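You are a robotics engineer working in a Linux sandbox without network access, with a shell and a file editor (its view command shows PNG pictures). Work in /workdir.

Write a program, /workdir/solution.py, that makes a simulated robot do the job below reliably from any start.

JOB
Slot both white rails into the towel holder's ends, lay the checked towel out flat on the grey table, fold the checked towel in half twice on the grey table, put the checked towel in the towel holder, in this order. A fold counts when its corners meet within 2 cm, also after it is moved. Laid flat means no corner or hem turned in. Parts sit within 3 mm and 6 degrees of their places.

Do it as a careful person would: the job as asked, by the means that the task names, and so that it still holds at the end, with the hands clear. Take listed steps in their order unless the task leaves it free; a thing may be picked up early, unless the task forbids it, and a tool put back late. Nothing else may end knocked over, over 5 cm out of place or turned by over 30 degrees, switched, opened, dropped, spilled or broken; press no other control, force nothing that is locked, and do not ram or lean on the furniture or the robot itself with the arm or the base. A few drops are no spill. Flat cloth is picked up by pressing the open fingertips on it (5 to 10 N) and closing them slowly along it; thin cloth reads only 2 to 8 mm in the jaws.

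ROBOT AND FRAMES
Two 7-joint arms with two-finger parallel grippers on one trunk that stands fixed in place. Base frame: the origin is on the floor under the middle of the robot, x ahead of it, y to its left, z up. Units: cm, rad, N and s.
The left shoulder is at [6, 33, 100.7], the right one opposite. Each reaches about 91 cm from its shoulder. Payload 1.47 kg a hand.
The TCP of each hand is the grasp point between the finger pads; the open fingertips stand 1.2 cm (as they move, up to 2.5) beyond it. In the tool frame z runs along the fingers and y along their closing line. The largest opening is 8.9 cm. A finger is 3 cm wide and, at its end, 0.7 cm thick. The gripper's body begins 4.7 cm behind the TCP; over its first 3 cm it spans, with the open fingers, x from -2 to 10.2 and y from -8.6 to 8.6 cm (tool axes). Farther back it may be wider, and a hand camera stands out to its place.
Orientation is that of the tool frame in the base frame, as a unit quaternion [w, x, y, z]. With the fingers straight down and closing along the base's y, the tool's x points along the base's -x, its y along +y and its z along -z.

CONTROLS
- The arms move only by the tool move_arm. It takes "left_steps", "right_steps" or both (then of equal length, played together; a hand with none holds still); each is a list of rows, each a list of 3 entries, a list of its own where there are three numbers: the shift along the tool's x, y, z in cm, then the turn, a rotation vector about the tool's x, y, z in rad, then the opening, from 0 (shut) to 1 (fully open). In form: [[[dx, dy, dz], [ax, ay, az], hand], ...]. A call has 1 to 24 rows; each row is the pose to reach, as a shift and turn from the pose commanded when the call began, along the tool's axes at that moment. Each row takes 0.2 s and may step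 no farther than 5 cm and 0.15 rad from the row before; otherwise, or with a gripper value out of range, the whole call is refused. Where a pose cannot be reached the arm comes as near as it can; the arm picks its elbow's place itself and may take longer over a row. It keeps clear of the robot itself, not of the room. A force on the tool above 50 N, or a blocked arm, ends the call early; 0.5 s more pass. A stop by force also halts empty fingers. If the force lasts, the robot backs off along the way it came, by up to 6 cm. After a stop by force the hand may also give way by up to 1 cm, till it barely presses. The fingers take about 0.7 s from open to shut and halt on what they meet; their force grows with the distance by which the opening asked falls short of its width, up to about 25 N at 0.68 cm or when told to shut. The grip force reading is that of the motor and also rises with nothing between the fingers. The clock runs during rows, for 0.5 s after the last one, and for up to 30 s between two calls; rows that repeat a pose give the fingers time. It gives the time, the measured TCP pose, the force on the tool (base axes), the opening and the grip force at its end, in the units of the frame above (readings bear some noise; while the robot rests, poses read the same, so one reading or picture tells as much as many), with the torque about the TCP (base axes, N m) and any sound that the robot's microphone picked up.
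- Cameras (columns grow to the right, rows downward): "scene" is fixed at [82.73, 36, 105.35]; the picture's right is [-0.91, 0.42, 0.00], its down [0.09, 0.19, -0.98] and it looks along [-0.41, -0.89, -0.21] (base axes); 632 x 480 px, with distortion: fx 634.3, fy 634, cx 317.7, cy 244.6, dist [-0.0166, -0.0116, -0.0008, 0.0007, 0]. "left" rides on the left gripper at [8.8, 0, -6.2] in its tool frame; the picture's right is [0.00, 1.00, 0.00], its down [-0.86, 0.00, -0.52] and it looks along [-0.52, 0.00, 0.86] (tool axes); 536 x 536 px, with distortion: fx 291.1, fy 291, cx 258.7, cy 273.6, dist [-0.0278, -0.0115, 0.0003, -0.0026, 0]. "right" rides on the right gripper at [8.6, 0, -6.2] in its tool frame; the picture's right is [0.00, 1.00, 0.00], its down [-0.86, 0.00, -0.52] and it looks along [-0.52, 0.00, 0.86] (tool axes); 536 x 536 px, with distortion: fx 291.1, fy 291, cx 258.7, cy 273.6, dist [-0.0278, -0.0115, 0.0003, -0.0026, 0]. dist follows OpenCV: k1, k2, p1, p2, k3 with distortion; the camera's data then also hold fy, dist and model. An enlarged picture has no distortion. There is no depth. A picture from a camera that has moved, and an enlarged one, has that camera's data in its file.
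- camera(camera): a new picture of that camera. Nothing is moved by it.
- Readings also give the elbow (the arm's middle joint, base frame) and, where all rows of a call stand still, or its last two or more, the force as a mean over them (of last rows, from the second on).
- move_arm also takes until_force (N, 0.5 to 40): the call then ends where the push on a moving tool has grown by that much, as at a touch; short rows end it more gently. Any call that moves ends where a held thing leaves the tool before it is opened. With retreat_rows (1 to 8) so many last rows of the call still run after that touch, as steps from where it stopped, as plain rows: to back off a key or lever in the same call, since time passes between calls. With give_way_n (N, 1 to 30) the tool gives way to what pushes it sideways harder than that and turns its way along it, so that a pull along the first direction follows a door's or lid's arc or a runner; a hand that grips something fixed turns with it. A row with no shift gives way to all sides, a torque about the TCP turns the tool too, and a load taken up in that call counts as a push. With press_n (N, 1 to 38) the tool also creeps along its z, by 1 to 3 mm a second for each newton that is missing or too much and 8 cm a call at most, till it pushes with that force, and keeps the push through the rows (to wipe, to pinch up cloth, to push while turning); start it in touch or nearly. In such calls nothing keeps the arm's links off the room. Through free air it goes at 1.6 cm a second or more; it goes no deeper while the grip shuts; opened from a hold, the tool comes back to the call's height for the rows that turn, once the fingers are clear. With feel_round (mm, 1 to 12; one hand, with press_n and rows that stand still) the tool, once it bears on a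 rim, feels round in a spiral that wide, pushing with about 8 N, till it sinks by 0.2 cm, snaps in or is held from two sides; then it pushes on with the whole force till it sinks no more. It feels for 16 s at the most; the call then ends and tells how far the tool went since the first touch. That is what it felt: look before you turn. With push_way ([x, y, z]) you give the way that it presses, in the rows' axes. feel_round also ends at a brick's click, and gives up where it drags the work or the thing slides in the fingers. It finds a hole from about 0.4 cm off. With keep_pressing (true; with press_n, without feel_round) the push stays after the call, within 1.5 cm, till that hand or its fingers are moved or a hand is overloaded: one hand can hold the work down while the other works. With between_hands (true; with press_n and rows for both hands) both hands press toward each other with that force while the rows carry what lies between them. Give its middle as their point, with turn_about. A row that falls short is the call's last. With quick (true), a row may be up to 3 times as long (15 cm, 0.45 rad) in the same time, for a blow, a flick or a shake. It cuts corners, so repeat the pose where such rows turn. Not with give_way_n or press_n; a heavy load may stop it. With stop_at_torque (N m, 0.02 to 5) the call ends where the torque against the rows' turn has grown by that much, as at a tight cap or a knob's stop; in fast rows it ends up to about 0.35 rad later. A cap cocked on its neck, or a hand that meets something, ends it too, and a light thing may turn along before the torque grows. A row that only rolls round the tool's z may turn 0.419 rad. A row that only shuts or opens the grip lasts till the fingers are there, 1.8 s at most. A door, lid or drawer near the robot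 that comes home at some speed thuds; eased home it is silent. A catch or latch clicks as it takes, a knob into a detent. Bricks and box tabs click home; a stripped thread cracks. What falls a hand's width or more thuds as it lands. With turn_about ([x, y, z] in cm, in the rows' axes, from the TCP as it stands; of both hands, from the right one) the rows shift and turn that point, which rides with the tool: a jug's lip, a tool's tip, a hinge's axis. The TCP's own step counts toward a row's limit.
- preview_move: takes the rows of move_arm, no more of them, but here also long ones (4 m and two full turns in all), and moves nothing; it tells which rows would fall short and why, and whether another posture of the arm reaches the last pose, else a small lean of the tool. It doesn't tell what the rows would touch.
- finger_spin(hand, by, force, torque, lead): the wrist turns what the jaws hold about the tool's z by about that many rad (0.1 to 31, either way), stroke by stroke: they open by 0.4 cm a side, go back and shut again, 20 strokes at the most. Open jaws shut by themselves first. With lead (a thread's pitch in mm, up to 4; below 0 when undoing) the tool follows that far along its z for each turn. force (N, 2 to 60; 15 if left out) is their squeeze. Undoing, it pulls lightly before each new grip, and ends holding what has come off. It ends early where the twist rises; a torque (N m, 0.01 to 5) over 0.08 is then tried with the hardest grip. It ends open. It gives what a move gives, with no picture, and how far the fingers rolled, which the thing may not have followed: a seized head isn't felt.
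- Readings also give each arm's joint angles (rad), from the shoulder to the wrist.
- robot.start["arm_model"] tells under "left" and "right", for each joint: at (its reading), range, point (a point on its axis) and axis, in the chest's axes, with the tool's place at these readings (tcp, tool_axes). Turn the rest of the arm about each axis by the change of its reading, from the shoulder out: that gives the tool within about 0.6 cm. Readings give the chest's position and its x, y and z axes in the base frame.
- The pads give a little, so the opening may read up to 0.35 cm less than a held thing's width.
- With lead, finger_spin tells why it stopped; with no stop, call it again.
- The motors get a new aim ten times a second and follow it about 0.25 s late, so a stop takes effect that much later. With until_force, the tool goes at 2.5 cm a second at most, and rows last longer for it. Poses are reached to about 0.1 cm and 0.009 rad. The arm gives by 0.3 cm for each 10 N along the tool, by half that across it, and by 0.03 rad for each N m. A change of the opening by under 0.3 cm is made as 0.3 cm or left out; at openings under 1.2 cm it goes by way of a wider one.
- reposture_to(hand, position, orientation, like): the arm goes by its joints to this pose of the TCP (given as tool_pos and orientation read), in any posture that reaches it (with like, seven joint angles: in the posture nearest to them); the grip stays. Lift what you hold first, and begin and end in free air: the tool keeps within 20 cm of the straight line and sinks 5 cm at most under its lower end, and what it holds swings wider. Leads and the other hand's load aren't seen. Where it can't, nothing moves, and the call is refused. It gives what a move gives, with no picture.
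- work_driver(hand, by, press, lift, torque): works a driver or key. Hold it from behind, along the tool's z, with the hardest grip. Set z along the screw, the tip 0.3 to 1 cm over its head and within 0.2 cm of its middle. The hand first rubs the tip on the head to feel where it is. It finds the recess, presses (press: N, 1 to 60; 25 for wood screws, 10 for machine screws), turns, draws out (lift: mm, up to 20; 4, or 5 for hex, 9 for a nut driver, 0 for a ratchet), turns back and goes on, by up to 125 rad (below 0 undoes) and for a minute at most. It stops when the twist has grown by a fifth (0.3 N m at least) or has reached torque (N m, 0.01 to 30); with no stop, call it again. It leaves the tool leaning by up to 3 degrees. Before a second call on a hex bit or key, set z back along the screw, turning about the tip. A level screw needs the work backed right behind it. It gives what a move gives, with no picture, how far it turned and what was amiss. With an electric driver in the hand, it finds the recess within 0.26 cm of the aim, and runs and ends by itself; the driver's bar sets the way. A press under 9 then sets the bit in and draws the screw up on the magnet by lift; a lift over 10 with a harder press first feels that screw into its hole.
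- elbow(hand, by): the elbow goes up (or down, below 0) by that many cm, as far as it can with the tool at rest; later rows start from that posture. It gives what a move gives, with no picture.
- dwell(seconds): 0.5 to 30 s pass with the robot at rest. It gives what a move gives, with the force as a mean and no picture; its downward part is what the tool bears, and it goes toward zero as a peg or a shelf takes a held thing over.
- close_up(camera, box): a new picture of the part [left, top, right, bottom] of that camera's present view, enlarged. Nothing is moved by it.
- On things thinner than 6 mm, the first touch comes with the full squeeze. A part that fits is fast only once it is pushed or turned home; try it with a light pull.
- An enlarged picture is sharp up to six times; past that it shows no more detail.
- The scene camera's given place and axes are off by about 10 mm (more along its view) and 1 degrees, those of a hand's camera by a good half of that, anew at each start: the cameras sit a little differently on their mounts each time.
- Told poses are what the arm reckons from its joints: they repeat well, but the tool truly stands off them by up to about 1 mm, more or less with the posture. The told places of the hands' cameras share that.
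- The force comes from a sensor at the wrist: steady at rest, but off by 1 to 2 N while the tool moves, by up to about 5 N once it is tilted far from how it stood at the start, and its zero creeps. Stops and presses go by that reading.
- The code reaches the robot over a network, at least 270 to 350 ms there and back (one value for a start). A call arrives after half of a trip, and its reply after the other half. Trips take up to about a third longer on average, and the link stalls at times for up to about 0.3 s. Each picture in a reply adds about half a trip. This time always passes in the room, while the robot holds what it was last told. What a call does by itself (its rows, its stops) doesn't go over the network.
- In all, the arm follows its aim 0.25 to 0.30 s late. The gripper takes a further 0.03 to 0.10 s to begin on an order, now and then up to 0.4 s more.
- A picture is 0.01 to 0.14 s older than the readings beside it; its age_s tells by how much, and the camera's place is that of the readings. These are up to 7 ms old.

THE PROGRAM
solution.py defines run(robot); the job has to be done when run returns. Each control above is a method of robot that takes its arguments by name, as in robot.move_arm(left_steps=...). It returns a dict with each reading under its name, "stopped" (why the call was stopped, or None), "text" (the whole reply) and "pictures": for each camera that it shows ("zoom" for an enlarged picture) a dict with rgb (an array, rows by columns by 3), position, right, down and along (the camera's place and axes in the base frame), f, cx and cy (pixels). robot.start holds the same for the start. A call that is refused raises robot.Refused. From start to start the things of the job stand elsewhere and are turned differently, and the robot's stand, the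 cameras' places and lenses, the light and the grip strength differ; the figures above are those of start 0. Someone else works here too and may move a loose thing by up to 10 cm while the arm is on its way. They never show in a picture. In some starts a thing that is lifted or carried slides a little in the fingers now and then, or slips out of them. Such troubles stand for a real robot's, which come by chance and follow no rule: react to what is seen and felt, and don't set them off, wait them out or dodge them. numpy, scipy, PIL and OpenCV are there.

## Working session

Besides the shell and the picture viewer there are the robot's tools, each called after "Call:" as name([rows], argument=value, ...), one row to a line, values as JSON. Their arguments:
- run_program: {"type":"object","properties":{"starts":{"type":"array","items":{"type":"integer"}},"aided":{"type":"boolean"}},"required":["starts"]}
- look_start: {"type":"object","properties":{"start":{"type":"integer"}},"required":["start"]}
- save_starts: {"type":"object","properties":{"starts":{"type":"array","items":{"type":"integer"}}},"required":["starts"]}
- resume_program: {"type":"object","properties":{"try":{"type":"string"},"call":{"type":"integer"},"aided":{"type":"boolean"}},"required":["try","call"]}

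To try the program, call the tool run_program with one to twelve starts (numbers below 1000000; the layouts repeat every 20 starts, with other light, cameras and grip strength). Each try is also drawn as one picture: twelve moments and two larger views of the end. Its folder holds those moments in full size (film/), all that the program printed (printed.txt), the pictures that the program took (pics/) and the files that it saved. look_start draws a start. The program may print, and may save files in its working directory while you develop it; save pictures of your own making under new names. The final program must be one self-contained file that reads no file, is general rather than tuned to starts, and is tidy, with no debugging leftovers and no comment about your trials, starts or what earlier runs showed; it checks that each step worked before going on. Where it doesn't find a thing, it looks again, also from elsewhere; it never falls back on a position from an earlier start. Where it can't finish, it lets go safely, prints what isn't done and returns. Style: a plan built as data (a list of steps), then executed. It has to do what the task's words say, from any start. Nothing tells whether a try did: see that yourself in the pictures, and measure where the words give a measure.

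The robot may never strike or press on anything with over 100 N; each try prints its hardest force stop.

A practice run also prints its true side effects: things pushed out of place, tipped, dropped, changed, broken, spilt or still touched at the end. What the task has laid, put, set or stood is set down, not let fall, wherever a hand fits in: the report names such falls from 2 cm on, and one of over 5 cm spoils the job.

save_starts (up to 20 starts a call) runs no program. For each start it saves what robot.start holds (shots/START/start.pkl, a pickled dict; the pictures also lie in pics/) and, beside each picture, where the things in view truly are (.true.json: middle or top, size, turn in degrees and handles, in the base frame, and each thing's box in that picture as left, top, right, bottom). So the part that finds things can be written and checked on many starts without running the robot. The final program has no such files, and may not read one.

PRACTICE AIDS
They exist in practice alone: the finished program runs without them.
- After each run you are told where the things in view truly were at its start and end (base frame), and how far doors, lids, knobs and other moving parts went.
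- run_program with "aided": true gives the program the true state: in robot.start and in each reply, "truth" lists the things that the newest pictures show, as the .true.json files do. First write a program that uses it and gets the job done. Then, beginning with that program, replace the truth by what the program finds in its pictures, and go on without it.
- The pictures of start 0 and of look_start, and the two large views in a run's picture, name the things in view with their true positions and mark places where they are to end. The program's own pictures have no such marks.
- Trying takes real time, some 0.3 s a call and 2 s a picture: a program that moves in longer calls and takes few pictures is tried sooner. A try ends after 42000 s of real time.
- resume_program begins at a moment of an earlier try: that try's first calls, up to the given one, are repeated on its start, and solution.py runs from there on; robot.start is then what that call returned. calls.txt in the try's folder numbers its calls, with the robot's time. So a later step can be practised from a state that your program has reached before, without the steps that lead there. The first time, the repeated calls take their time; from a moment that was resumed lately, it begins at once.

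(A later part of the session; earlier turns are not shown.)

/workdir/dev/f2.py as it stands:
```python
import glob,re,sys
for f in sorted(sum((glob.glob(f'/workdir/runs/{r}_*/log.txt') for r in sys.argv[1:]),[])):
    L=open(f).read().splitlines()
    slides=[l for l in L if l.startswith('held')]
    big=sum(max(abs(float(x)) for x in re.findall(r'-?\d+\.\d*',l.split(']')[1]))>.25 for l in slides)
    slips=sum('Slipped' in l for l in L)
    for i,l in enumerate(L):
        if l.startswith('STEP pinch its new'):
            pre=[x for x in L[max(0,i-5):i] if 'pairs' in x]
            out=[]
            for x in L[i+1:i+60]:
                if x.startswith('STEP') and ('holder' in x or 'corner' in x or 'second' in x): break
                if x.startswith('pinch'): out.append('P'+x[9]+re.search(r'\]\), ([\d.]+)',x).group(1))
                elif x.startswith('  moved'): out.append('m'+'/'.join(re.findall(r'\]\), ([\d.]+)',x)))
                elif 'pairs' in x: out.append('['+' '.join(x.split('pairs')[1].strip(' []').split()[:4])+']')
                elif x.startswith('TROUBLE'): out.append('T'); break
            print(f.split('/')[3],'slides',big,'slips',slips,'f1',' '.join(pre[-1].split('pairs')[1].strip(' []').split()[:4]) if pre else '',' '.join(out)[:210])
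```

View /workdir/runs/078_start223/film.png

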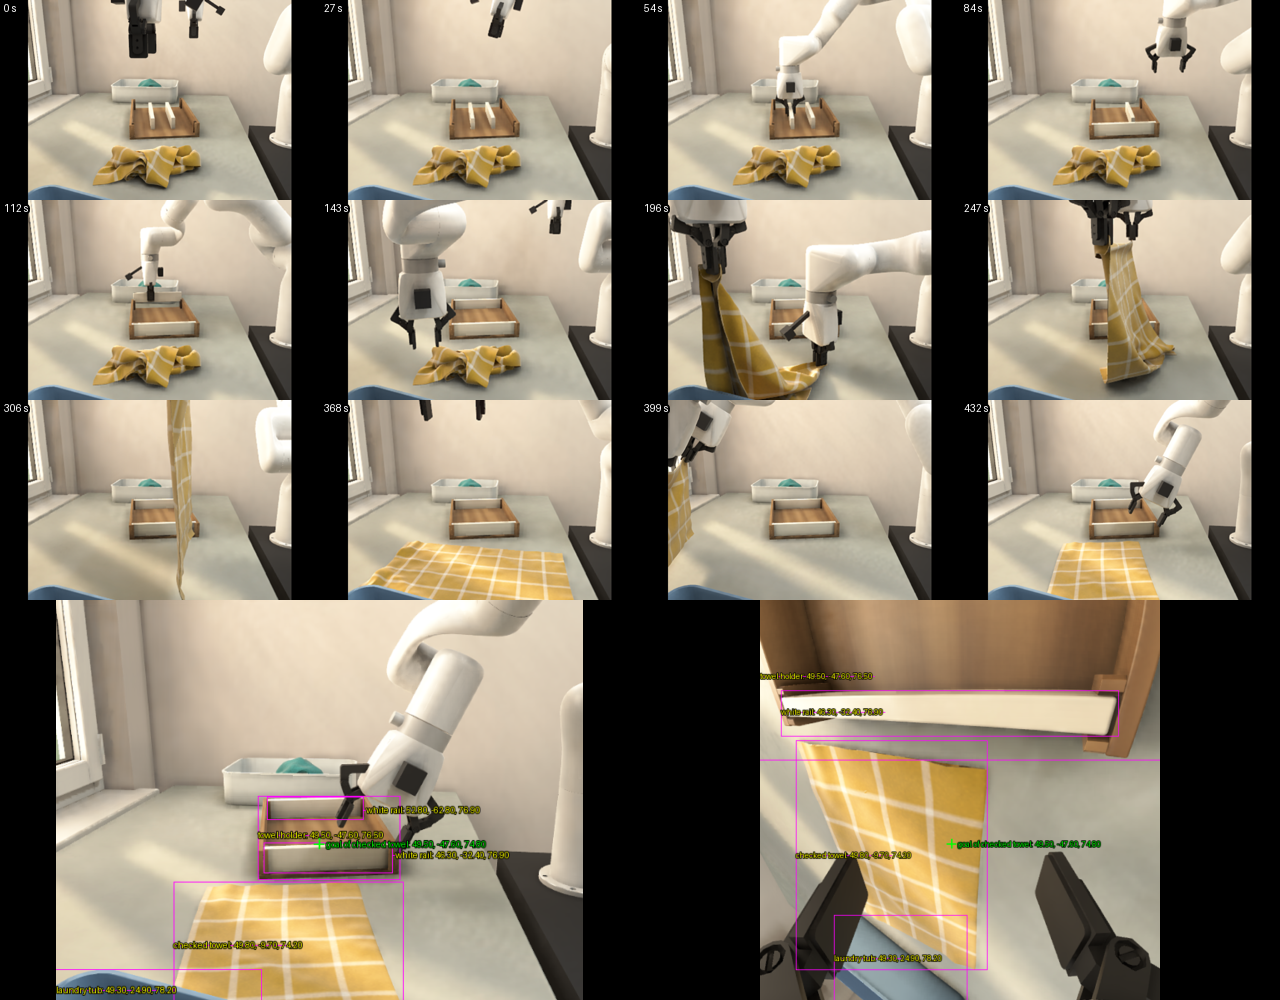

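```bash
cd /workdir; python3 dev/f2.py 078 | cut -c1-220; for s in 228 235 221 230 231 227; do echo == $s; grep -v "^spot" runs/078_start$s/log.txt | sed -n '/STEP see that the first/,$p' | cut -c1-215; done
```

```text
078_start221 slides 0 slips 0 f1 0.6 0.4 33.6 33.4 Pr0.45 m0.45 Pl0.63 [0.5 0.6 29.8 29.9] m0.59/0.45 [1.4 0.7 1.8 0.4] m0.45/0.38 [2.1 0.7 2.4 0.7] m0.45/0.38 [2.1 0.6 2.4 0.7] [0.7 1. 0.9 0.7]
078_start227 slides 2 slips 0 f1 0.6 0.2 33.7 33.3 Pr0.57 m0.53 Pl0.46 [0.2 0.3 29.7 29.8] m0.23/0.53 [13.2 12.6 2.4 13.5] m0.23/0.49 [20.3 18.8 2.2 10.5] m0.23/0.49 [19.3 19.1 2. 12.8] [21.7 17.6 0.5 13.6]
078_start228 slides 0 slips 0 f1 0.5 0.2 33.8 33.4 Pr0.52 m0.52 Pl0.52 [0.3 0.4 30. 30.] m0.52/0.52 [0.5 0.4 1. 0.4] m0.43/0.49 [2.2 0.5 2.3 0.9] m0.43/0.49 [2.1 0.4 2.2 0.8] [0.9 0.8 0.7 0.6]
078_start230 slides 0 slips 0 f1 2.6 4.4 33.3 33.5 Pr0.81 m0.28 Pl0.36 [2.6 5.3 32.7 33.3] Pl0.36 [2.3 6.8 30.8 33.] Pl0.59 [2.3 8.7 25.1 29.6] m0.28/0.28 [2. 8.8 6.6 4.5] m0.28/0.28 [2.8 7.6 3.1 4.4] T
078_start231 slides 0 slips 0 f1 0.9 0.6 33.6 33.3 Pr0.45 m0.45 Pl0.4 [0.8 0.7 29.6 29.5] m0.25/0.45 [12.7 11.6 2.9 11.3] m0.25/0.4 [14.3 19. 1.8 9.8] T
078_start235 slides 0 slips 0 f1 1. 0.2 33.2 33.2 Pr0.53 m0.53 Pl0.72 [1. 0.3 29.9 30.] m0.72/0.53 [1.5 1. 0.2 2.4] m0.6/0.48 [2.3 0.8 0.5 3.1] m0.6/0.48 [2.3 0.9 0.5 3.1] [1.3 0.9 0.4 1.3]
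== 228
STEP see that the first fold meets 438.1
cloth [52.19 12.26] 796.17 [0.2, 0.3, 0.5, 0.5]
folded [33.69 23.54 33.22 23.63] 0.51 [33.9, 24.03] [69.11  0.48 57.43 32.08 35.37 23.85 46.8  -7.33]
   TRUTH [[5.9, -16.0, 0.2], [-5.7, 15.7, 0.2], [-5.9, 15.8, 0.1], [5.6, -15.6, 0.1]] [63.08 16.28] 0.52 74.7 pairs [ 0.5  0.2 33.8 33.4 33.9 33.3]
STEP pinch its new middle 447.5
crease [52.18 12.27] -70.13 skew 5.98
pinch [['right', array([42.9 ,  9.03, 74.2 ]), 0.52, 7.0, array([0.01, 0.  ])]]
  moved 468.6 [['right', array([43.07,  8.85, 77.8 ]), 0.52]]
pinch [['left', array([61.73, 15.62, 74.26]), 0.52, 7.8, array([0., 0.])]]
   TRUTH [[5.2, -14.2, 0.2], [-4.9, 14.0, 0.2], [-5.2, 14.2, 0.1], [5.0, -14.0, 0.1]] [62.53 15.8 ] 0.45 79.3 pairs [ 0.3  0.4 30.  30.  30.2 29.7]
STEP fold it in half again 478.8
landing [59.    8.58] -8.0 1.4
  moved 483.4 [['left', array([61.52, 15.72, 93.12]), 0.52], ['right', array([42.78,  8.9 , 93.55]), 0.52]]
   TRUTH [[0.1, -0.6, 3.9], [-0.2, 0.3, 4.0], [0.1, 0.2, 3.8], [-0.1, -0.1, 3.8]] [62.58 16.45] 0.06 95.1 pairs [0.5 0.4 1.  0.4 0.8 0.5]
  moved 489.9 [['left', array([81.92, 15.5 , 94.12]), 0.43], ['right', array([79.2 , -4.35, 94.37]), 0.49]]
   TRUTH [[0.5, 0.5, 6.8], [-0.2, -0.1, 4.7], [-0.1, 0.3, 4.9], [-0.1, -0.6, 5.0]] [82.32 16.73] 0.08 94.8 pairs [2.2 0.5 2.3 0.9 2.  0.6]
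  moved 491.8 [['left', array([80.99, 15.61, 91.33]), 0.43], ['right', array([78.21, -4.25, 91.45]), 0.49]]
   TRUTH [[0.5, 0.4, 4.0], [-0.3, -0.1, 2.0], [-0.1, 0.2, 2.2], [-0.1, -0.6, 2.3]] [81.4  16.98] 0.08 92.0 pairs [2.1 0.4 2.2 0.8 1.9 0.6]
   TRUTH [[-0.0, 0.3, 0.6], [-0.5, 0.2, 0.1], [0.2, 0.1, 0.2], [0.3, -0.5, 0.3]] [67.75 19.23] 0.26 76.5 pairs [0.9 0.8 0.7 0.6 0.5 1.2]
STEP look at the holder again 502.3
  end 1 1.0 0.6066629 0.4402401 0.91 [ 0.09 -0.1   0.  ] 0.08
  end -1 1.0 0.7499641 0.4402401 0.9 [-0.05 -0.13  0.  ] 0.11
inspect 0.71 [ 55.2  -29.41  74.  ] [1, -1] []
STEP see that the second fold meets 505.2
cloth [57.99  9.01] 404.21 [0.3, 0.3, 0.4, 0.5]
folded [23.54 16.82 23.51 17.06] 0.69 [24.0, 17.34] [51.21 21.81 48.01 -1.51 64.67 -3.79 68.11 19.46]
   TRUTH [[-0.0, 0.3, 0.6], [-0.5, 0.2, 0.1], [0.2, 0.1, 0.2], [0.3, -0.5, 0.2]] [67.75 19.23] 0.27 76.1 pairs [1.  0.8 0.7 0.6 0.5 1.1]
STEP slide the folded towel up to the holder 516.0
route [ 55.2  -29.41] 142.3 -0.85 [44.54  5.85] 2.17
at gate? [2.29, -13.63] -0.2
slid [44.89  2.36 74.31] [1.  0.2 3.8] [0. 0.]
cloth [44.67  5.86] 404.19 [0.3, 0.3, 0.4, 0.6]
folded [23.66 17.09 23.52 16.7 ] 0.7 [23.91, 17.3] [53.65 -5.53 52.57 18.1  35.51 17.12 36.98 -6.35]
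   TRUTH [[-0.1, 0.2, 0.6], [-0.5, 0.1, 0.1], [0.2, 0.1, 0.2], [0.5, -0.4, 0.2]] [52.25 17.75] 0.26 76.1 pairs [1.  0.8 0.7 0.6 0.6 1.1]
at gate? [-0.02, -0.14] -0.01
STEP gather its closed edge 535.4
scooping [45.26 -2.37 74.3 ] 1.33 [-0.7 -4.3  6.7] [-0.01  0.22]
scoop [45.21 -2.1  74.21] 0.72
   TRUTH [[-0.2, 0.2, 0.6], [-0.6, 0.1, 0.1], [0.2, 0.1, 0.2], [0.5, -0.5, 0.2]] [52.28 17.98] 0.24 78.4 pairs [1.1 0.8 0.6 0.7 0.6 1.3]
STEP draw it into the holder 553.9
  moved 556.9 [['right', array([45.14, -4.55, 82.78]), 0.72]]
   TRUTH [[-0.1, 0.3, 0.6], [-0.5, 0.1, 0.1], [0.2, 0.2, 0.2], [0.5, -0.5, 0.2]] [53.03 11.73] 0.2 86.5 pairs [1.1 0.7 0.7 0.8 0.5 1.2]
  moved 561.9 [['right', array([ 46.84, -30.97,  83.1 ]), 0.72]]
   TRUTH [[-0.1, 0.3, 5.8], [-0.6, 0.3, 5.3], [0.4, -0.2, 5.5], [0.4, -0.5, 5.7]] [ 53.12 -12.42] 0.2 86.9 pairs [0.9 1.1 0.7 0.4 0.8 1.3]
  moved 566.7 [['right', array([ 61.3 , -33.99,  75.58]), 0.67]]
stow force [-0.2 -0.1  0.3]
   TRUTH [[-0.6, 0.0, 1.3], [-0.5, -0.2, 0.9], [0.4, 0.2, 0.9], [0.5, 0.0, 1.1]] [ 51.45 -14.6 ] 0.25 79.4 pairs [1.1 1.  0.5 0.3 1.1 1. ]
STEP see that it lies folded in the holder 571.4
cloth [ 54.95 -28.24] 423.36 [0.3, 0.3, 0.5, 1.3]
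folded [24.97 17.62 23.42 16.96] 0.58 [25.45, 18.09] [ 70.07 -30.27  51.42 -13.67  40.11 -27.18  58.05 -42.23]
   TRUTH [[-0.6, 0.0, 1.3], [-0.5, -0.2, 0.9], [0.4, 0.2, 0.9], [0.5, 0.0, 1.1]] [ 51.45 -14.6 ] 0.27 77.4 pairs [1.1 1.  0.5 0.3 1.1 1. ]
in holder [0.88, -0.67] -0.06
STEP take the hands clear 577.4
== 235
STEP see that the first fold meets 558.9
cloth [ 50.31 -12.03] 788.23 [0.3, 0.3, 0.7, 0.8]
folded [33.46 23.31 33.49 23.33] 0.66 [33.81, 23.83] [ 69.61 -18.55  49.79   8.41  31.04  -5.45  50.87 -32.45]
   TRUTH [[9.8, -13.6, 0.2], [-9.8, 13.4, 0.1], [-9.8, 13.6, 0.2], [9.8, -13.4, 1.2]] [59.55 -5.25] 0.52 75.2 pairs [ 1.   0.2 33.2 33.2 33.4 33.1]
STEP pinch its new middle 569.0
crease [ 50.33 -12.01] -53.49 skew -3.71
pinch [['right', array([ 42.63, -17.76,  74.17]), 0.53, 6.5, array([0.  , 0.01])]]
  moved 589.9 [['right', array([ 42.62, -17.66,  77.94]), 0.53]]
pinch [['left', array([58.41, -6.22, 74.3 ]), 0.72, 6.4, array([ 0.01, -0.01])]]
   TRUTH [[8.6, -12.4, 0.1], [-8.6, 12.1, 0.1], [-8.6, 12.4, 0.2], [8.6, -12.2, 1.1]] [58.9  -5.93] 0.44 79.4 pairs [ 1.   0.3 29.9 30.  30.2 29.8]
STEP fold it in half again 605.0
landing [56.   -4.63] -8.0 1.4
  moved 609.5 [['left', array([58.2 , -6.19, 93.03]), 0.72], ['right', array([ 42.35, -17.85,  93.61]), 0.53]]
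   TRUTH [[-0.2, -0.0, 3.5], [-0.2, 0.2, 3.4], [-0.3, 1.0, 3.9], [0.6, -1.2, 4.1]] [59.08 -5.75] 0.06 95.1 pairs [1.5 1.  0.2 2.4 1.2 1.7]
  moved 615.3 [['left', array([78.92,  1.99, 94.15]), 0.6], ['right', array([ 76.21, -17.54,  94.19]), 0.48]]
   TRUTH [[-0.0, -0.5, 5.1], [-0.2, -0.1, 4.8], [-1.0, 0.3, 4.7], [1.2, 0.2, 6.9]] [79.45  3.27] 0.07 94.8 pairs [2.3 0.8 0.5 3.1 1.3 2.6]
  moved 617.9 [['left', array([77.89,  2.23, 91.62]), 0.6], ['right', array([ 75.13, -17.29,  91.41]), 0.48]]
   TRUTH [[-0.1, -0.5, 2.5], [-0.2, -0.1, 2.3], [-1.0, 0.3, 2.1], [1.2, 0.2, 4.3]] [78.78  3.58] 0.07 92.1 pairs [2.3 0.9 0.5 3.1 1.3 2.5]
   TRUTH [[0.4, -0.5, 0.6], [0.3, -0.1, 0.5], [-0.3, 0.4, 0.1], [-0.4, 0.1, 1.4]] [64.8   5.58] 0.26 76.3 pairs [1.3 0.9 0.4 1.3 1.2 1.2]
STEP look at the holder again 628.0
  end -1 1.0 0.80863506 0.41974834 0.88 [-0.04 -0.1   0.  ] 0.11
  end 1 0.96 0.53956336 0.41974834 0.84 [-0.02 -0.02  0.  ] 0.12
inspect 0.75 [ 56.12 -51.61  74.  ] [-1, 1] []
STEP see that the second fold meets 633.3
cloth [55.12 -4.47] 393.33 [0.4, 0.5, 0.6, 0.7]
folded [23.22 16.67 22.79 17.  ] 0.62 [23.79, 17.2] [ 48.43   8.18  45.22 -14.82  61.75 -16.91  65.23   5.61]
   TRUTH [[0.4, -0.5, 0.6], [0.3, -0.1, 0.5], [-0.3, 0.4, 0.1], [-0.4, 0.1, 1.4]] [64.8   5.58] 0.26 75.4 pairs [1.3 0.9 0.4 1.3 1.2 1.2]
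STEP slide the folded towel up to the holder 642.6
route [ 56.12 -51.61] 16.14 0.95 [ 76.83 -21.54] 2.91
at gate? [8.88, 26.11] 0.19
slid [ 75.62 -24.86  74.29] [-1.3  0.9  4.1] [ 0. -0.]
cloth [ 76.59 -21.66] 395.29 [0.4, 0.5, 0.7, 0.7]
folded [23.13 16.65 23.27 16.92] 0.52 [23.79, 17.2] [ 72.41  -7.92  64.96 -29.81  80.62 -35.45  88.39 -13.51]
   TRUTH [[0.3, -0.6, 0.6], [0.3, -0.1, 0.5], [-0.2, 0.5, 0.1], [-0.3, 0.1, 1.4]] [ 88.02 -13.53] 0.26 75.4 pairs [1.2 0.9 0.5 1.4 1.3 1.1]
at gate? [-0.2, 0.18] 0.0
STEP gather its closed edge 663.2
scooping [ 74.09 -29.5   74.36] 1.51 [-0.6 -1.8  6.2] [0.08 0.21]
scoop [ 74.25 -29.03  74.57] 0.89
   TRUTH [[0.4, -0.5, 0.6], [0.3, -0.1, 0.5], [-0.2, 0.5, 0.1], [-0.3, 0.2, 1.4]] [ 87.95 -13.68] 0.23 76.6 pairs [1.3 0.9 0.4 1.3 1.3 1.1]
STEP draw it into the holder 676.8
  moved 679.8 [['right', array([ 72.97, -31.62,  82.34]), 0.79]]
   TRUTH [[0.2, -0.5, 0.6], [0.3, -0.1, 0.5], [-0.2, 0.5, 0.1], [-0.3, 0.2, 1.4]] [ 85.9  -20.57] 0.19 84.8 pairs [1.2 0.9 0.4 1.3 1.2 1.1]
  moved 684.9 [['right', array([ 64.79, -55.73,  83.28]), 0.79]]
   TRUTH [[0.2, -0.6, 0.1], [0.2, -0.2, 0.1], [-0.2, 0.4, 0.1], [-0.0, 0.2, 0.8]] [ 77.55 -44.05] 0.2 85.6 pairs [1.1 0.7 0.4 0.8 1.1 0.8]
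  moved 690.7 [['right', array([ 48.97, -53.79,  75.64]), 0.77]]
stow force [0.1 2.2 5.6]
   TRUTH [[-0.2, -0.4, 1.6], [-0.1, -0.4, 1.5], [0.3, 0.4, 0.9], [-0.1, 0.5, 2.3]] [ 69.17 -56.07] 0.23 78.1 pairs [1.1 1.1 0.1 1.5 1.2 1.2]
STEP see that it lies folded in the holder 695.4
cloth [ 55.68 -52.02] 397.33 [0.3, 0.4, 0.7, 1.2]
folded [22.75 16.39 23.79 17.21] 0.77 [24.76, 17.4] [ 63.82 -40.48  42.18 -47.53  46.66 -63.29  69.53 -56.72]
   TRUTH [[-0.2, -0.4, 1.6], [-0.1, -0.4, 1.5], [0.3, 0.3, 0.9], [-0.1, 0.5, 2.3]] [ 68.67 -56.4 ] 0.26 76.4 pairs [1.1 1.  0.1 1.5 1.1 1.2]
in holder [-0.66, -0.22] 0.02
STEP take the hands clear 698.4
== 221
STEP see that the first fold meets 445.4
cloth [ 48.05 -17.05] 791.76 [0.2, 0.3, 0.5, 0.5]
folded [33.59 23.4  33.37 23.45] 0.46 [33.89, 23.95] [ 66.35 -26.27  50.36   3.27  29.82  -7.93  45.66 -37.3 ]
   TRUTH [[8.1, -15.0, 0.3], [-7.8, 14.6, 0.2], [-8.1, 14.9, 0.1], [7.7, -14.5, 0.1]] [ 58.35 -11.3 ] 0.52 74.7 pairs [ 0.6  0.4 33.6 33.4 34.  33. ]
STEP pinch its new middle 453.3
crease [ 48.05 -17.06] -61.66 skew 0.71
pinch [['right', array([ 39.57, -21.7 ,  74.16]), 0.45, 5.9, array([0.01, 0.  ])]]
  moved 469.9 [['right', array([ 39.55, -21.62,  78.08]), 0.45]]
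pinch [['left', array([ 56.91, -12.52,  74.26]), 0.63, 7.6, array([ 0., -0.])]]
   TRUTH [[7.1, -13.4, 0.3], [-6.8, 13.0, 0.2], [-7.2, 13.4, 0.1], [6.8, -13.0, 0.1]] [ 57.58 -12.2 ] 0.44 79.7 pairs [ 0.5  0.6 29.8 29.9 30.4 29.3]
STEP fold it in half again 484.9
landing [ 56.   -17.59] 0.0 1.4
  moved 489.3 [['left', array([ 56.77, -12.22,  92.99]), 0.59], ['right', array([ 39.44, -21.83,  93.56]), 0.45]]
   TRUTH [[0.7, -0.9, 3.8], [-0.3, 0.6, 4.1], [-0.2, 0.4, 3.4], [-0.3, -0.0, 3.5]] [ 57.97 -11.77] 0.06 95.2 pairs [1.4 0.7 1.8 0.4 1.6 0.8]
  moved 495.4 [['left', array([77.71, -7.77, 94.17]), 0.45], ['right', array([ 77.73, -27.46,  94.2 ]), 0.38]]
   TRUTH [[0.9, 0.5, 6.7], [-0.7, -0.2, 5.1], [-0.2, 0.1, 4.8], [0.0, -0.5, 5.1]] [78.9  -6.23] 0.08 94.8 pairs [2.1 0.7 2.4 0.7 2.2 0.8]
  moved 497.2 [['left', array([76.83, -7.63, 91.51]), 0.45], ['right', array([ 76.78, -27.48,  91.51]), 0.38]]
   TRUTH [[1.0, 0.5, 3.9], [-0.7, -0.1, 2.3], [-0.2, 0.1, 2.1], [-0.0, -0.5, 2.4]] [78.22 -6.2 ] 0.08 92.0 pairs [2.1 0.6 2.4 0.7 2.2 0.8]
   TRUTH [[-0.0, 0.1, 0.6], [-0.7, 0.2, 0.1], [0.3, 0.2, 0.3], [0.4, -0.5, 0.4]] [63.4 -6.1] 0.26 76.4 pairs [0.7 1.  0.9 0.7 0.4 1.3]
STEP look at the holder again 506.6
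  end -1 1.0 0.7016415 0.43400684 0.79 [ 0.02 -0.07  0.  ] 0.09
  end 1 0.77 0.6369856 0.43400684 0.86 [-0.07  0.04  0.  ] 0.04
inspect 0.6 [ 42.05 -55.66  74.  ] [-1, 1] []
STEP see that the second fold meets 511.6
TROUBLE Trouble('the towel could not be brought into view')
== 230
STEP see that the first fold meets 373.8
cloth [ 50.68 -11.64] 829.65 [0.4, 0.4, 1.0, 2.4]
folded [35.18 24.32 33.61 23.43] 2.12 [35.88, 25.14] [ 70.43 -19.46  50.49   9.51  31.03  -5.07  50.8  -32.25]
   TRUTH [[10.5, -14.6, 0.2], [-7.6, 13.3, 0.1], [-12.0, 13.6, 0.1], [9.2, -12.3, 0.1]] [59.42 -5.  ] 0.53 75.6 pairs [ 2.6  4.4 33.3 33.5 36.1 30.6]
STEP pinch its new middle 381.5
crease [ 50.69 -11.82] -55.0 skew 4.68
pinch [['right', array([ 42.52, -17.46,  74.28]), 0.81, 7.4, array([0.  , 0.01])]]
  moved 397.7 [['right', array([ 42.66, -17.46,  78.  ]), 0.28]]
pinch [['left', array([59.1 , -6.09, 74.19]), 0.36, 6.7, array([-0.01, -0.  ])]]
   TRUTH [[10.2, -14.4, 0.2], [-7.1, 13.4, 0.1], [-12.4, 13.2, 0.1], [9.1, -12.2, 0.1]] [57.15 -7.45] 0.48 79.5 pairs [ 2.6  5.3 32.7 33.3 35.7 30.2]
pinch [['left', array([59.14, -6.16, 74.2 ]), 0.36, 7.0, array([-0.  , -0.01])]]
   TRUTH [[10.5, -13.4, 0.2], [-6.4, 12.3, 0.1], [-13.2, 12.7, 0.1], [9.2, -11.5, 0.1]] [57.12 -6.97] 0.47 79.5 pairs [ 2.3  6.8 30.8 33.  35.3 28.5]
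pinch [['left', array([59.09, -6.18, 74.19]), 0.59, 6.9, array([ 0.  , -0.01])]]
   TRUTH [[9.5, -11.3, 0.1], [-4.4, 9.6, 0.1], [-12.9, 11.4, 0.1], [7.9, -9.6, 0.1]] [58.02 -5.97] 0.44 79.5 pairs [ 2.3  8.7 25.1 29.6 31.9 22.8]
STEP fold it in half again 450.2
landing [56.   -9.43] 0.0 1.4
  moved 454.5 [['left', array([58.81, -6.04, 93.31]), 0.28], ['right', array([ 42.3 , -17.71,  93.99]), 0.28]]
   TRUTH [[2.1, -0.5, 4.5], [-1.2, 3.2, 8.9], [-1.4, -2.3, 2.0], [0.4, -0.3, 5.6]] [57.67 -6.67] 0.1 96.7 pairs [2.  8.8 6.6 4.5 4.7 5.1]
  moved 460.6 [['left', array([78.1 ,  0.66, 94.81]), 0.28], ['right', array([ 77.97, -19.55,  94.62]), 0.28]]
   TRUTH [[1.0, 1.8, 7.7], [-1.7, 1.9, 9.3], [0.6, -3.0, 3.9], [0.1, -0.8, 7.7]] [80.3  -0.02] 0.11 96.4 pairs [2.8 7.6 3.1 4.4 6.1 3.6]
TROUBLE OutOfReach('left hand out of reach, approached as far as the arm can: row 1 (row 1: the arm would meet the other arm; short by 0.9 cm and 0.0 rad)')
  moved 476.0 [['left', array([ 36.92, -21.57, 131.72]), 0.28]]
  moved 485.2 [['left', array([ 25.06, -13.41, 130.39]), 0.25]]
  moved 492.9 [['left', array([ 72.05, -13.34,  77.14]), 0.25]]
== 231
STEP see that the first fold meets 600.9
cloth [ 51.19 -13.39] 789.31 [0.3, 0.5, 0.7, 0.9]
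folded [33.57 23.32 33.58 23.36] 1.31 [34.29, 23.73] [ 70.46 -20.15  50.78   7.04  31.92  -6.68  51.58 -33.9 ]
   TRUTH [[10.1, -13.8, 0.2], [-9.6, 13.4, 0.2], [-10.1, 13.6, 0.1], [9.6, -13.2, 0.1]] [60.6  -6.35] 0.51 76.2 pairs [ 0.9  0.6 33.6 33.3 34.1 32.7]
STEP pinch its new middle 609.9
crease [ 51.18 -13.43] -53.95 skew -3.13
pinch [['right', array([ 43.44, -19.14,  74.17]), 0.45, 6.8, array([0.01, 0.  ])]]
  moved 626.4 [['right', array([ 43.43, -19.04,  78.02]), 0.45]]
pinch [['left', array([59.37, -7.66, 74.21]), 0.4, 8.3, array([ 0.  , -0.01])]]
   TRUTH [[8.9, -12.3, 0.2], [-8.5, 11.7, 0.2], [-9.1, 12.1, 0.1], [8.5, -11.6, 0.1]] [60.15 -7.12] 0.44 79.4 pairs [ 0.8  0.7 29.6 29.5 30.3 28.8]
STEP fold it in half again 636.1
landing [ 55.   -13.72] 0.0 1.4
  moved 640.4 [['left', array([59.04, -7.64, 93.05]), 0.25], ['right', array([ 43.23, -19.22,  93.59]), 0.45]]
   TRUTH [[5.8, 2.4, 4.0], [3.1, 3.2, 4.6], [-7.6, 2.0, 0.2], [-1.3, -7.4, 0.1]] [ 55.5  -10.35] 0.11 95.0 pairs [12.7 11.6  2.9 11.3 13.9 12.3]
  moved 646.0 [['left', array([76.77, -3.83, 94.32]), 0.25], ['right', array([ 76.81, -23.64,  94.2 ]), 0.4]]
   TRUTH [[2.6, 7.8, 6.9], [1.8, 6.6, 5.7], [-6.5, -9.5, 0.1], [2.1, -4.8, 0.1]] [76.5  -9.65] 0.12 95.2 pairs [14.3 19.   1.8  9.8 20.7 12.8]
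TROUBLE OutOfReach('left hand out of reach, approached as far as the arm can: row 1 (row 1: the arm would meet the other arm; short by 0.8 cm and 0.0 rad)')
  moved 661.4 [['left', array([ 43.  , -28.08, 132.12]), 0.25]]
  moved 673.3 [['left', array([ 31.05, -21.78, 130.56]), 0.25]]
  moved 680.7 [['left', array([ 68.85, -18.81,  77.3 ]), 0.25]]
== 227
STEP see that the first fold meets 443.2
cloth [54.34 -6.54] 786.7 [0.2, 0.3, 0.5, 0.5]
folded [33.66 23.44 33.06 23.31] 0.48 [33.84, 23.76] [ 71.85 -17.13  58.12  13.6   36.87   3.72  50.46 -26.42]
   TRUTH [[7.0, -15.5, 0.4], [-6.8, 15.2, 0.3], [-6.9, 15.3, 0.1], [6.8, -15.0, 0.2]] [64.72 -1.5 ] 0.52 74.8 pairs [ 0.6  0.2 33.7 33.3 33.8 33.1]
STEP pinch its new middle 450.4
crease [54.33 -6.56] -65.79 skew -0.66
pinch [['right', array([ 45.46, -10.43,  74.16]), 0.57, 7.8, array([0.01, 0.01])]]
  moved 470.6 [['right', array([ 45.61, -10.52,  77.96]), 0.53]]
pinch [['left', array([63.55, -2.63, 74.19]), 0.46, 7.0, array([ 0.01, -0.  ])]]
   TRUTH [[6.2, -13.6, 0.4], [-6.1, 13.4, 0.3], [-6.2, 13.6, 0.1], [6.1, -13.5, 0.2]] [64.4  -2.12] 0.44 79.3 pairs [ 0.2  0.3 29.7 29.8 29.9 29.5]
STEP fold it in half again 483.9
landing [56.   -3.27] -8.0 1.4
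  moved 488.1 [['left', array([63.23, -2.5 , 92.84]), 0.23], ['right', array([ 45.4 , -10.64,  93.47]), 0.53]]
   TRUTH [[6.2, 0.7, 4.0], [4.3, 2.2, 4.0], [-7.3, 5.0, 0.1], [-3.2, -7.8, 0.3]] [59.4  -4.75] 0.12 94.8 pairs [13.2 12.6  2.4 13.5 14.7 13. ]
  moved 493.6 [['left', array([78.95,  3.5 , 94.27]), 0.23], ['right', array([ 76.13, -15.95,  94.23]), 0.49]]
   TRUTH [[3.9, 8.8, 6.9], [2.8, 7.8, 5.3], [-8.3, -6.4, 0.1], [1.5, -10.2, 0.2]] [77.28 -3.65] 0.13 95.3 pairs [20.3 18.8  2.2 10.5 20.7 18.7]
  moved 495.3 [['left', array([77.98,  3.67, 91.33]), 0.23], ['right', array([ 75.19, -15.98,  91.37]), 0.49]]
   TRUTH [[3.6, 8.8, 4.0], [2.8, 8.0, 2.4], [-9.4, -6.6, 0.1], [2.9, -10.2, 0.2]] [76.18 -3.55] 0.13 92.2 pairs [19.3 19.1  2.  12.8 20.5 18.2]
   TRUTH [[1.3, 9.3, 0.3], [0.8, 9.3, 0.1], [-7.2, -6.4, 0.1], [5.1, -12.1, 0.5]] [63.5  -2.27] 0.28 78.6 pairs [21.7 17.6  0.5 13.6 17.9 21.8]
STEP look at the holder again 504.9
  end 1 1.0 0.6245047 0.4155084 0.9 [ 0.05 -0.02  0.  ] 0.14
  end -1 1.0 0.6806687 0.4155084 0.88 [ 0.08 -0.11  0.  ] -0.15
inspect 0.74 [ 59.28 -48.29  74.  ] [1, -1] []
STEP see that the second fold meets 508.0
cloth [56.28 -4.85] 442.61 [0.5, 0.5, 0.8, 2.0]
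folded [23.41 21.62 24.5  15.07] 1.82 [25.25, 23.12] [ 48.62   8.85  45.4  -14.34  66.79 -17.51  63.55   6.78]
   TRUTH [[1.3, 9.2, 0.3], [0.8, 9.3, 0.1], [-7.2, -6.4, 0.1], [5.1, -12.1, 0.5]] [63.5 -2.3] 0.29 78.5 pairs [21.6 17.6  0.5 13.6 17.8 21.8]
TROUBLE Trouble("the towel's corners do not meet")
```

```bash
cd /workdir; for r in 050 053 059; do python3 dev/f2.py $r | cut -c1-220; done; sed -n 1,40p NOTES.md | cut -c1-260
```

```text
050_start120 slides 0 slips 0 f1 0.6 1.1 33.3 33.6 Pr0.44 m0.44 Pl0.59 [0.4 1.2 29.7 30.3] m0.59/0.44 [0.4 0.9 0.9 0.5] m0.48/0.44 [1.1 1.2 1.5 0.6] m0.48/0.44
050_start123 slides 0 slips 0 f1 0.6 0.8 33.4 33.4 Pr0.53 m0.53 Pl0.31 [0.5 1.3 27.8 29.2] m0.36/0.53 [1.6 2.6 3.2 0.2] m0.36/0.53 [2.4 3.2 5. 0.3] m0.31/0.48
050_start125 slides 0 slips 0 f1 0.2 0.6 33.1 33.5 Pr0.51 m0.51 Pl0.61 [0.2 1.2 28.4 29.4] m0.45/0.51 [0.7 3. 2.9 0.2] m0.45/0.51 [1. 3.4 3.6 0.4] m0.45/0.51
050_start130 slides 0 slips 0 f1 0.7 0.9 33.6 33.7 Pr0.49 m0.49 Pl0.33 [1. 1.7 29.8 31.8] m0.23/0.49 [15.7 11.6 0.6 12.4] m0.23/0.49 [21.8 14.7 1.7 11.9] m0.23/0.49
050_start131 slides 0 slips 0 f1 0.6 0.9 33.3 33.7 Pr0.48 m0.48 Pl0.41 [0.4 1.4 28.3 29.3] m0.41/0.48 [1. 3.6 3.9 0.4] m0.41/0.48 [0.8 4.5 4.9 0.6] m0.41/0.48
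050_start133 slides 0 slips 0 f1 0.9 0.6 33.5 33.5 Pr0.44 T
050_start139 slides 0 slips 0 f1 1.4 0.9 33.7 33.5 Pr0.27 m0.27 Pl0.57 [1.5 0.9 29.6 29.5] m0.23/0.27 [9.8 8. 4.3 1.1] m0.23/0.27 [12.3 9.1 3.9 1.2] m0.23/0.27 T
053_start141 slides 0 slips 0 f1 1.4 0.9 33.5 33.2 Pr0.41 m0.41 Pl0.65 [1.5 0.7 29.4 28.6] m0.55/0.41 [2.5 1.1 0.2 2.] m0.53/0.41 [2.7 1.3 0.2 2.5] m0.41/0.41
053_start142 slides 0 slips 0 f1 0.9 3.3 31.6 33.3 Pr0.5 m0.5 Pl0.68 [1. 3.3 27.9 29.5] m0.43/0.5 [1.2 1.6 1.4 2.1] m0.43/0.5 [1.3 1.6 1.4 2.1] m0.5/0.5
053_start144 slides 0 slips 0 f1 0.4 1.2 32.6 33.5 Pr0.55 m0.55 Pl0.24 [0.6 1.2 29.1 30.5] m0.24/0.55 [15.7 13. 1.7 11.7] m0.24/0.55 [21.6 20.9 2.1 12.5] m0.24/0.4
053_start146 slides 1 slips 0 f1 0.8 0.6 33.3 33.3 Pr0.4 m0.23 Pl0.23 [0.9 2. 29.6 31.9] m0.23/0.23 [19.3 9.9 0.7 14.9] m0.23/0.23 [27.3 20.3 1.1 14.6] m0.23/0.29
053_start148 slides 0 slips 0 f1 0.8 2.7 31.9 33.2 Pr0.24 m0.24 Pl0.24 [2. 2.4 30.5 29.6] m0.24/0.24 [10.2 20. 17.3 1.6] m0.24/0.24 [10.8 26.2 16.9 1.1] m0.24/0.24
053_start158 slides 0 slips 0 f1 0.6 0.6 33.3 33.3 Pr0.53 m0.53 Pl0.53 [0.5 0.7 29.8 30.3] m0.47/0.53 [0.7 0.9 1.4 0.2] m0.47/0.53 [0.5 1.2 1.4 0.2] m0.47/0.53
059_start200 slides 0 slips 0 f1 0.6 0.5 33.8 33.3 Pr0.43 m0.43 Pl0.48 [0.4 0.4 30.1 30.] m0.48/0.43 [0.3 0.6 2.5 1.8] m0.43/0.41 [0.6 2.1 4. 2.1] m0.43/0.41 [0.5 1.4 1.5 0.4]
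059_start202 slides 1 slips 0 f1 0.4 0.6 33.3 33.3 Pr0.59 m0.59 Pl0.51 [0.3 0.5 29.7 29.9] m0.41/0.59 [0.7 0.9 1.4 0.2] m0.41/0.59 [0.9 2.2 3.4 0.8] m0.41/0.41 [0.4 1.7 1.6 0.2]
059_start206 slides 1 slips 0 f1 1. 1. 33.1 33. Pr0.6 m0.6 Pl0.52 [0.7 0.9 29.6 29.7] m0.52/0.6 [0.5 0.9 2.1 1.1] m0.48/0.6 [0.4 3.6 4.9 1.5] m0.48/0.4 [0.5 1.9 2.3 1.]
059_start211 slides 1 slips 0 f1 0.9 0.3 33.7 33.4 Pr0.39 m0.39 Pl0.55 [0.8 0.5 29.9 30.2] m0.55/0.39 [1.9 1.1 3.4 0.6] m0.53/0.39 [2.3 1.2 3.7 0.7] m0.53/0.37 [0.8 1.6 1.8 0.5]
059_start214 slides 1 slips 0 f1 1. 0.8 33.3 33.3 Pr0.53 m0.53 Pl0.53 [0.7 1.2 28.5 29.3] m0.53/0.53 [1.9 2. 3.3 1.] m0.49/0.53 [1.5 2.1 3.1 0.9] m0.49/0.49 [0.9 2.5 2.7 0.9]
```

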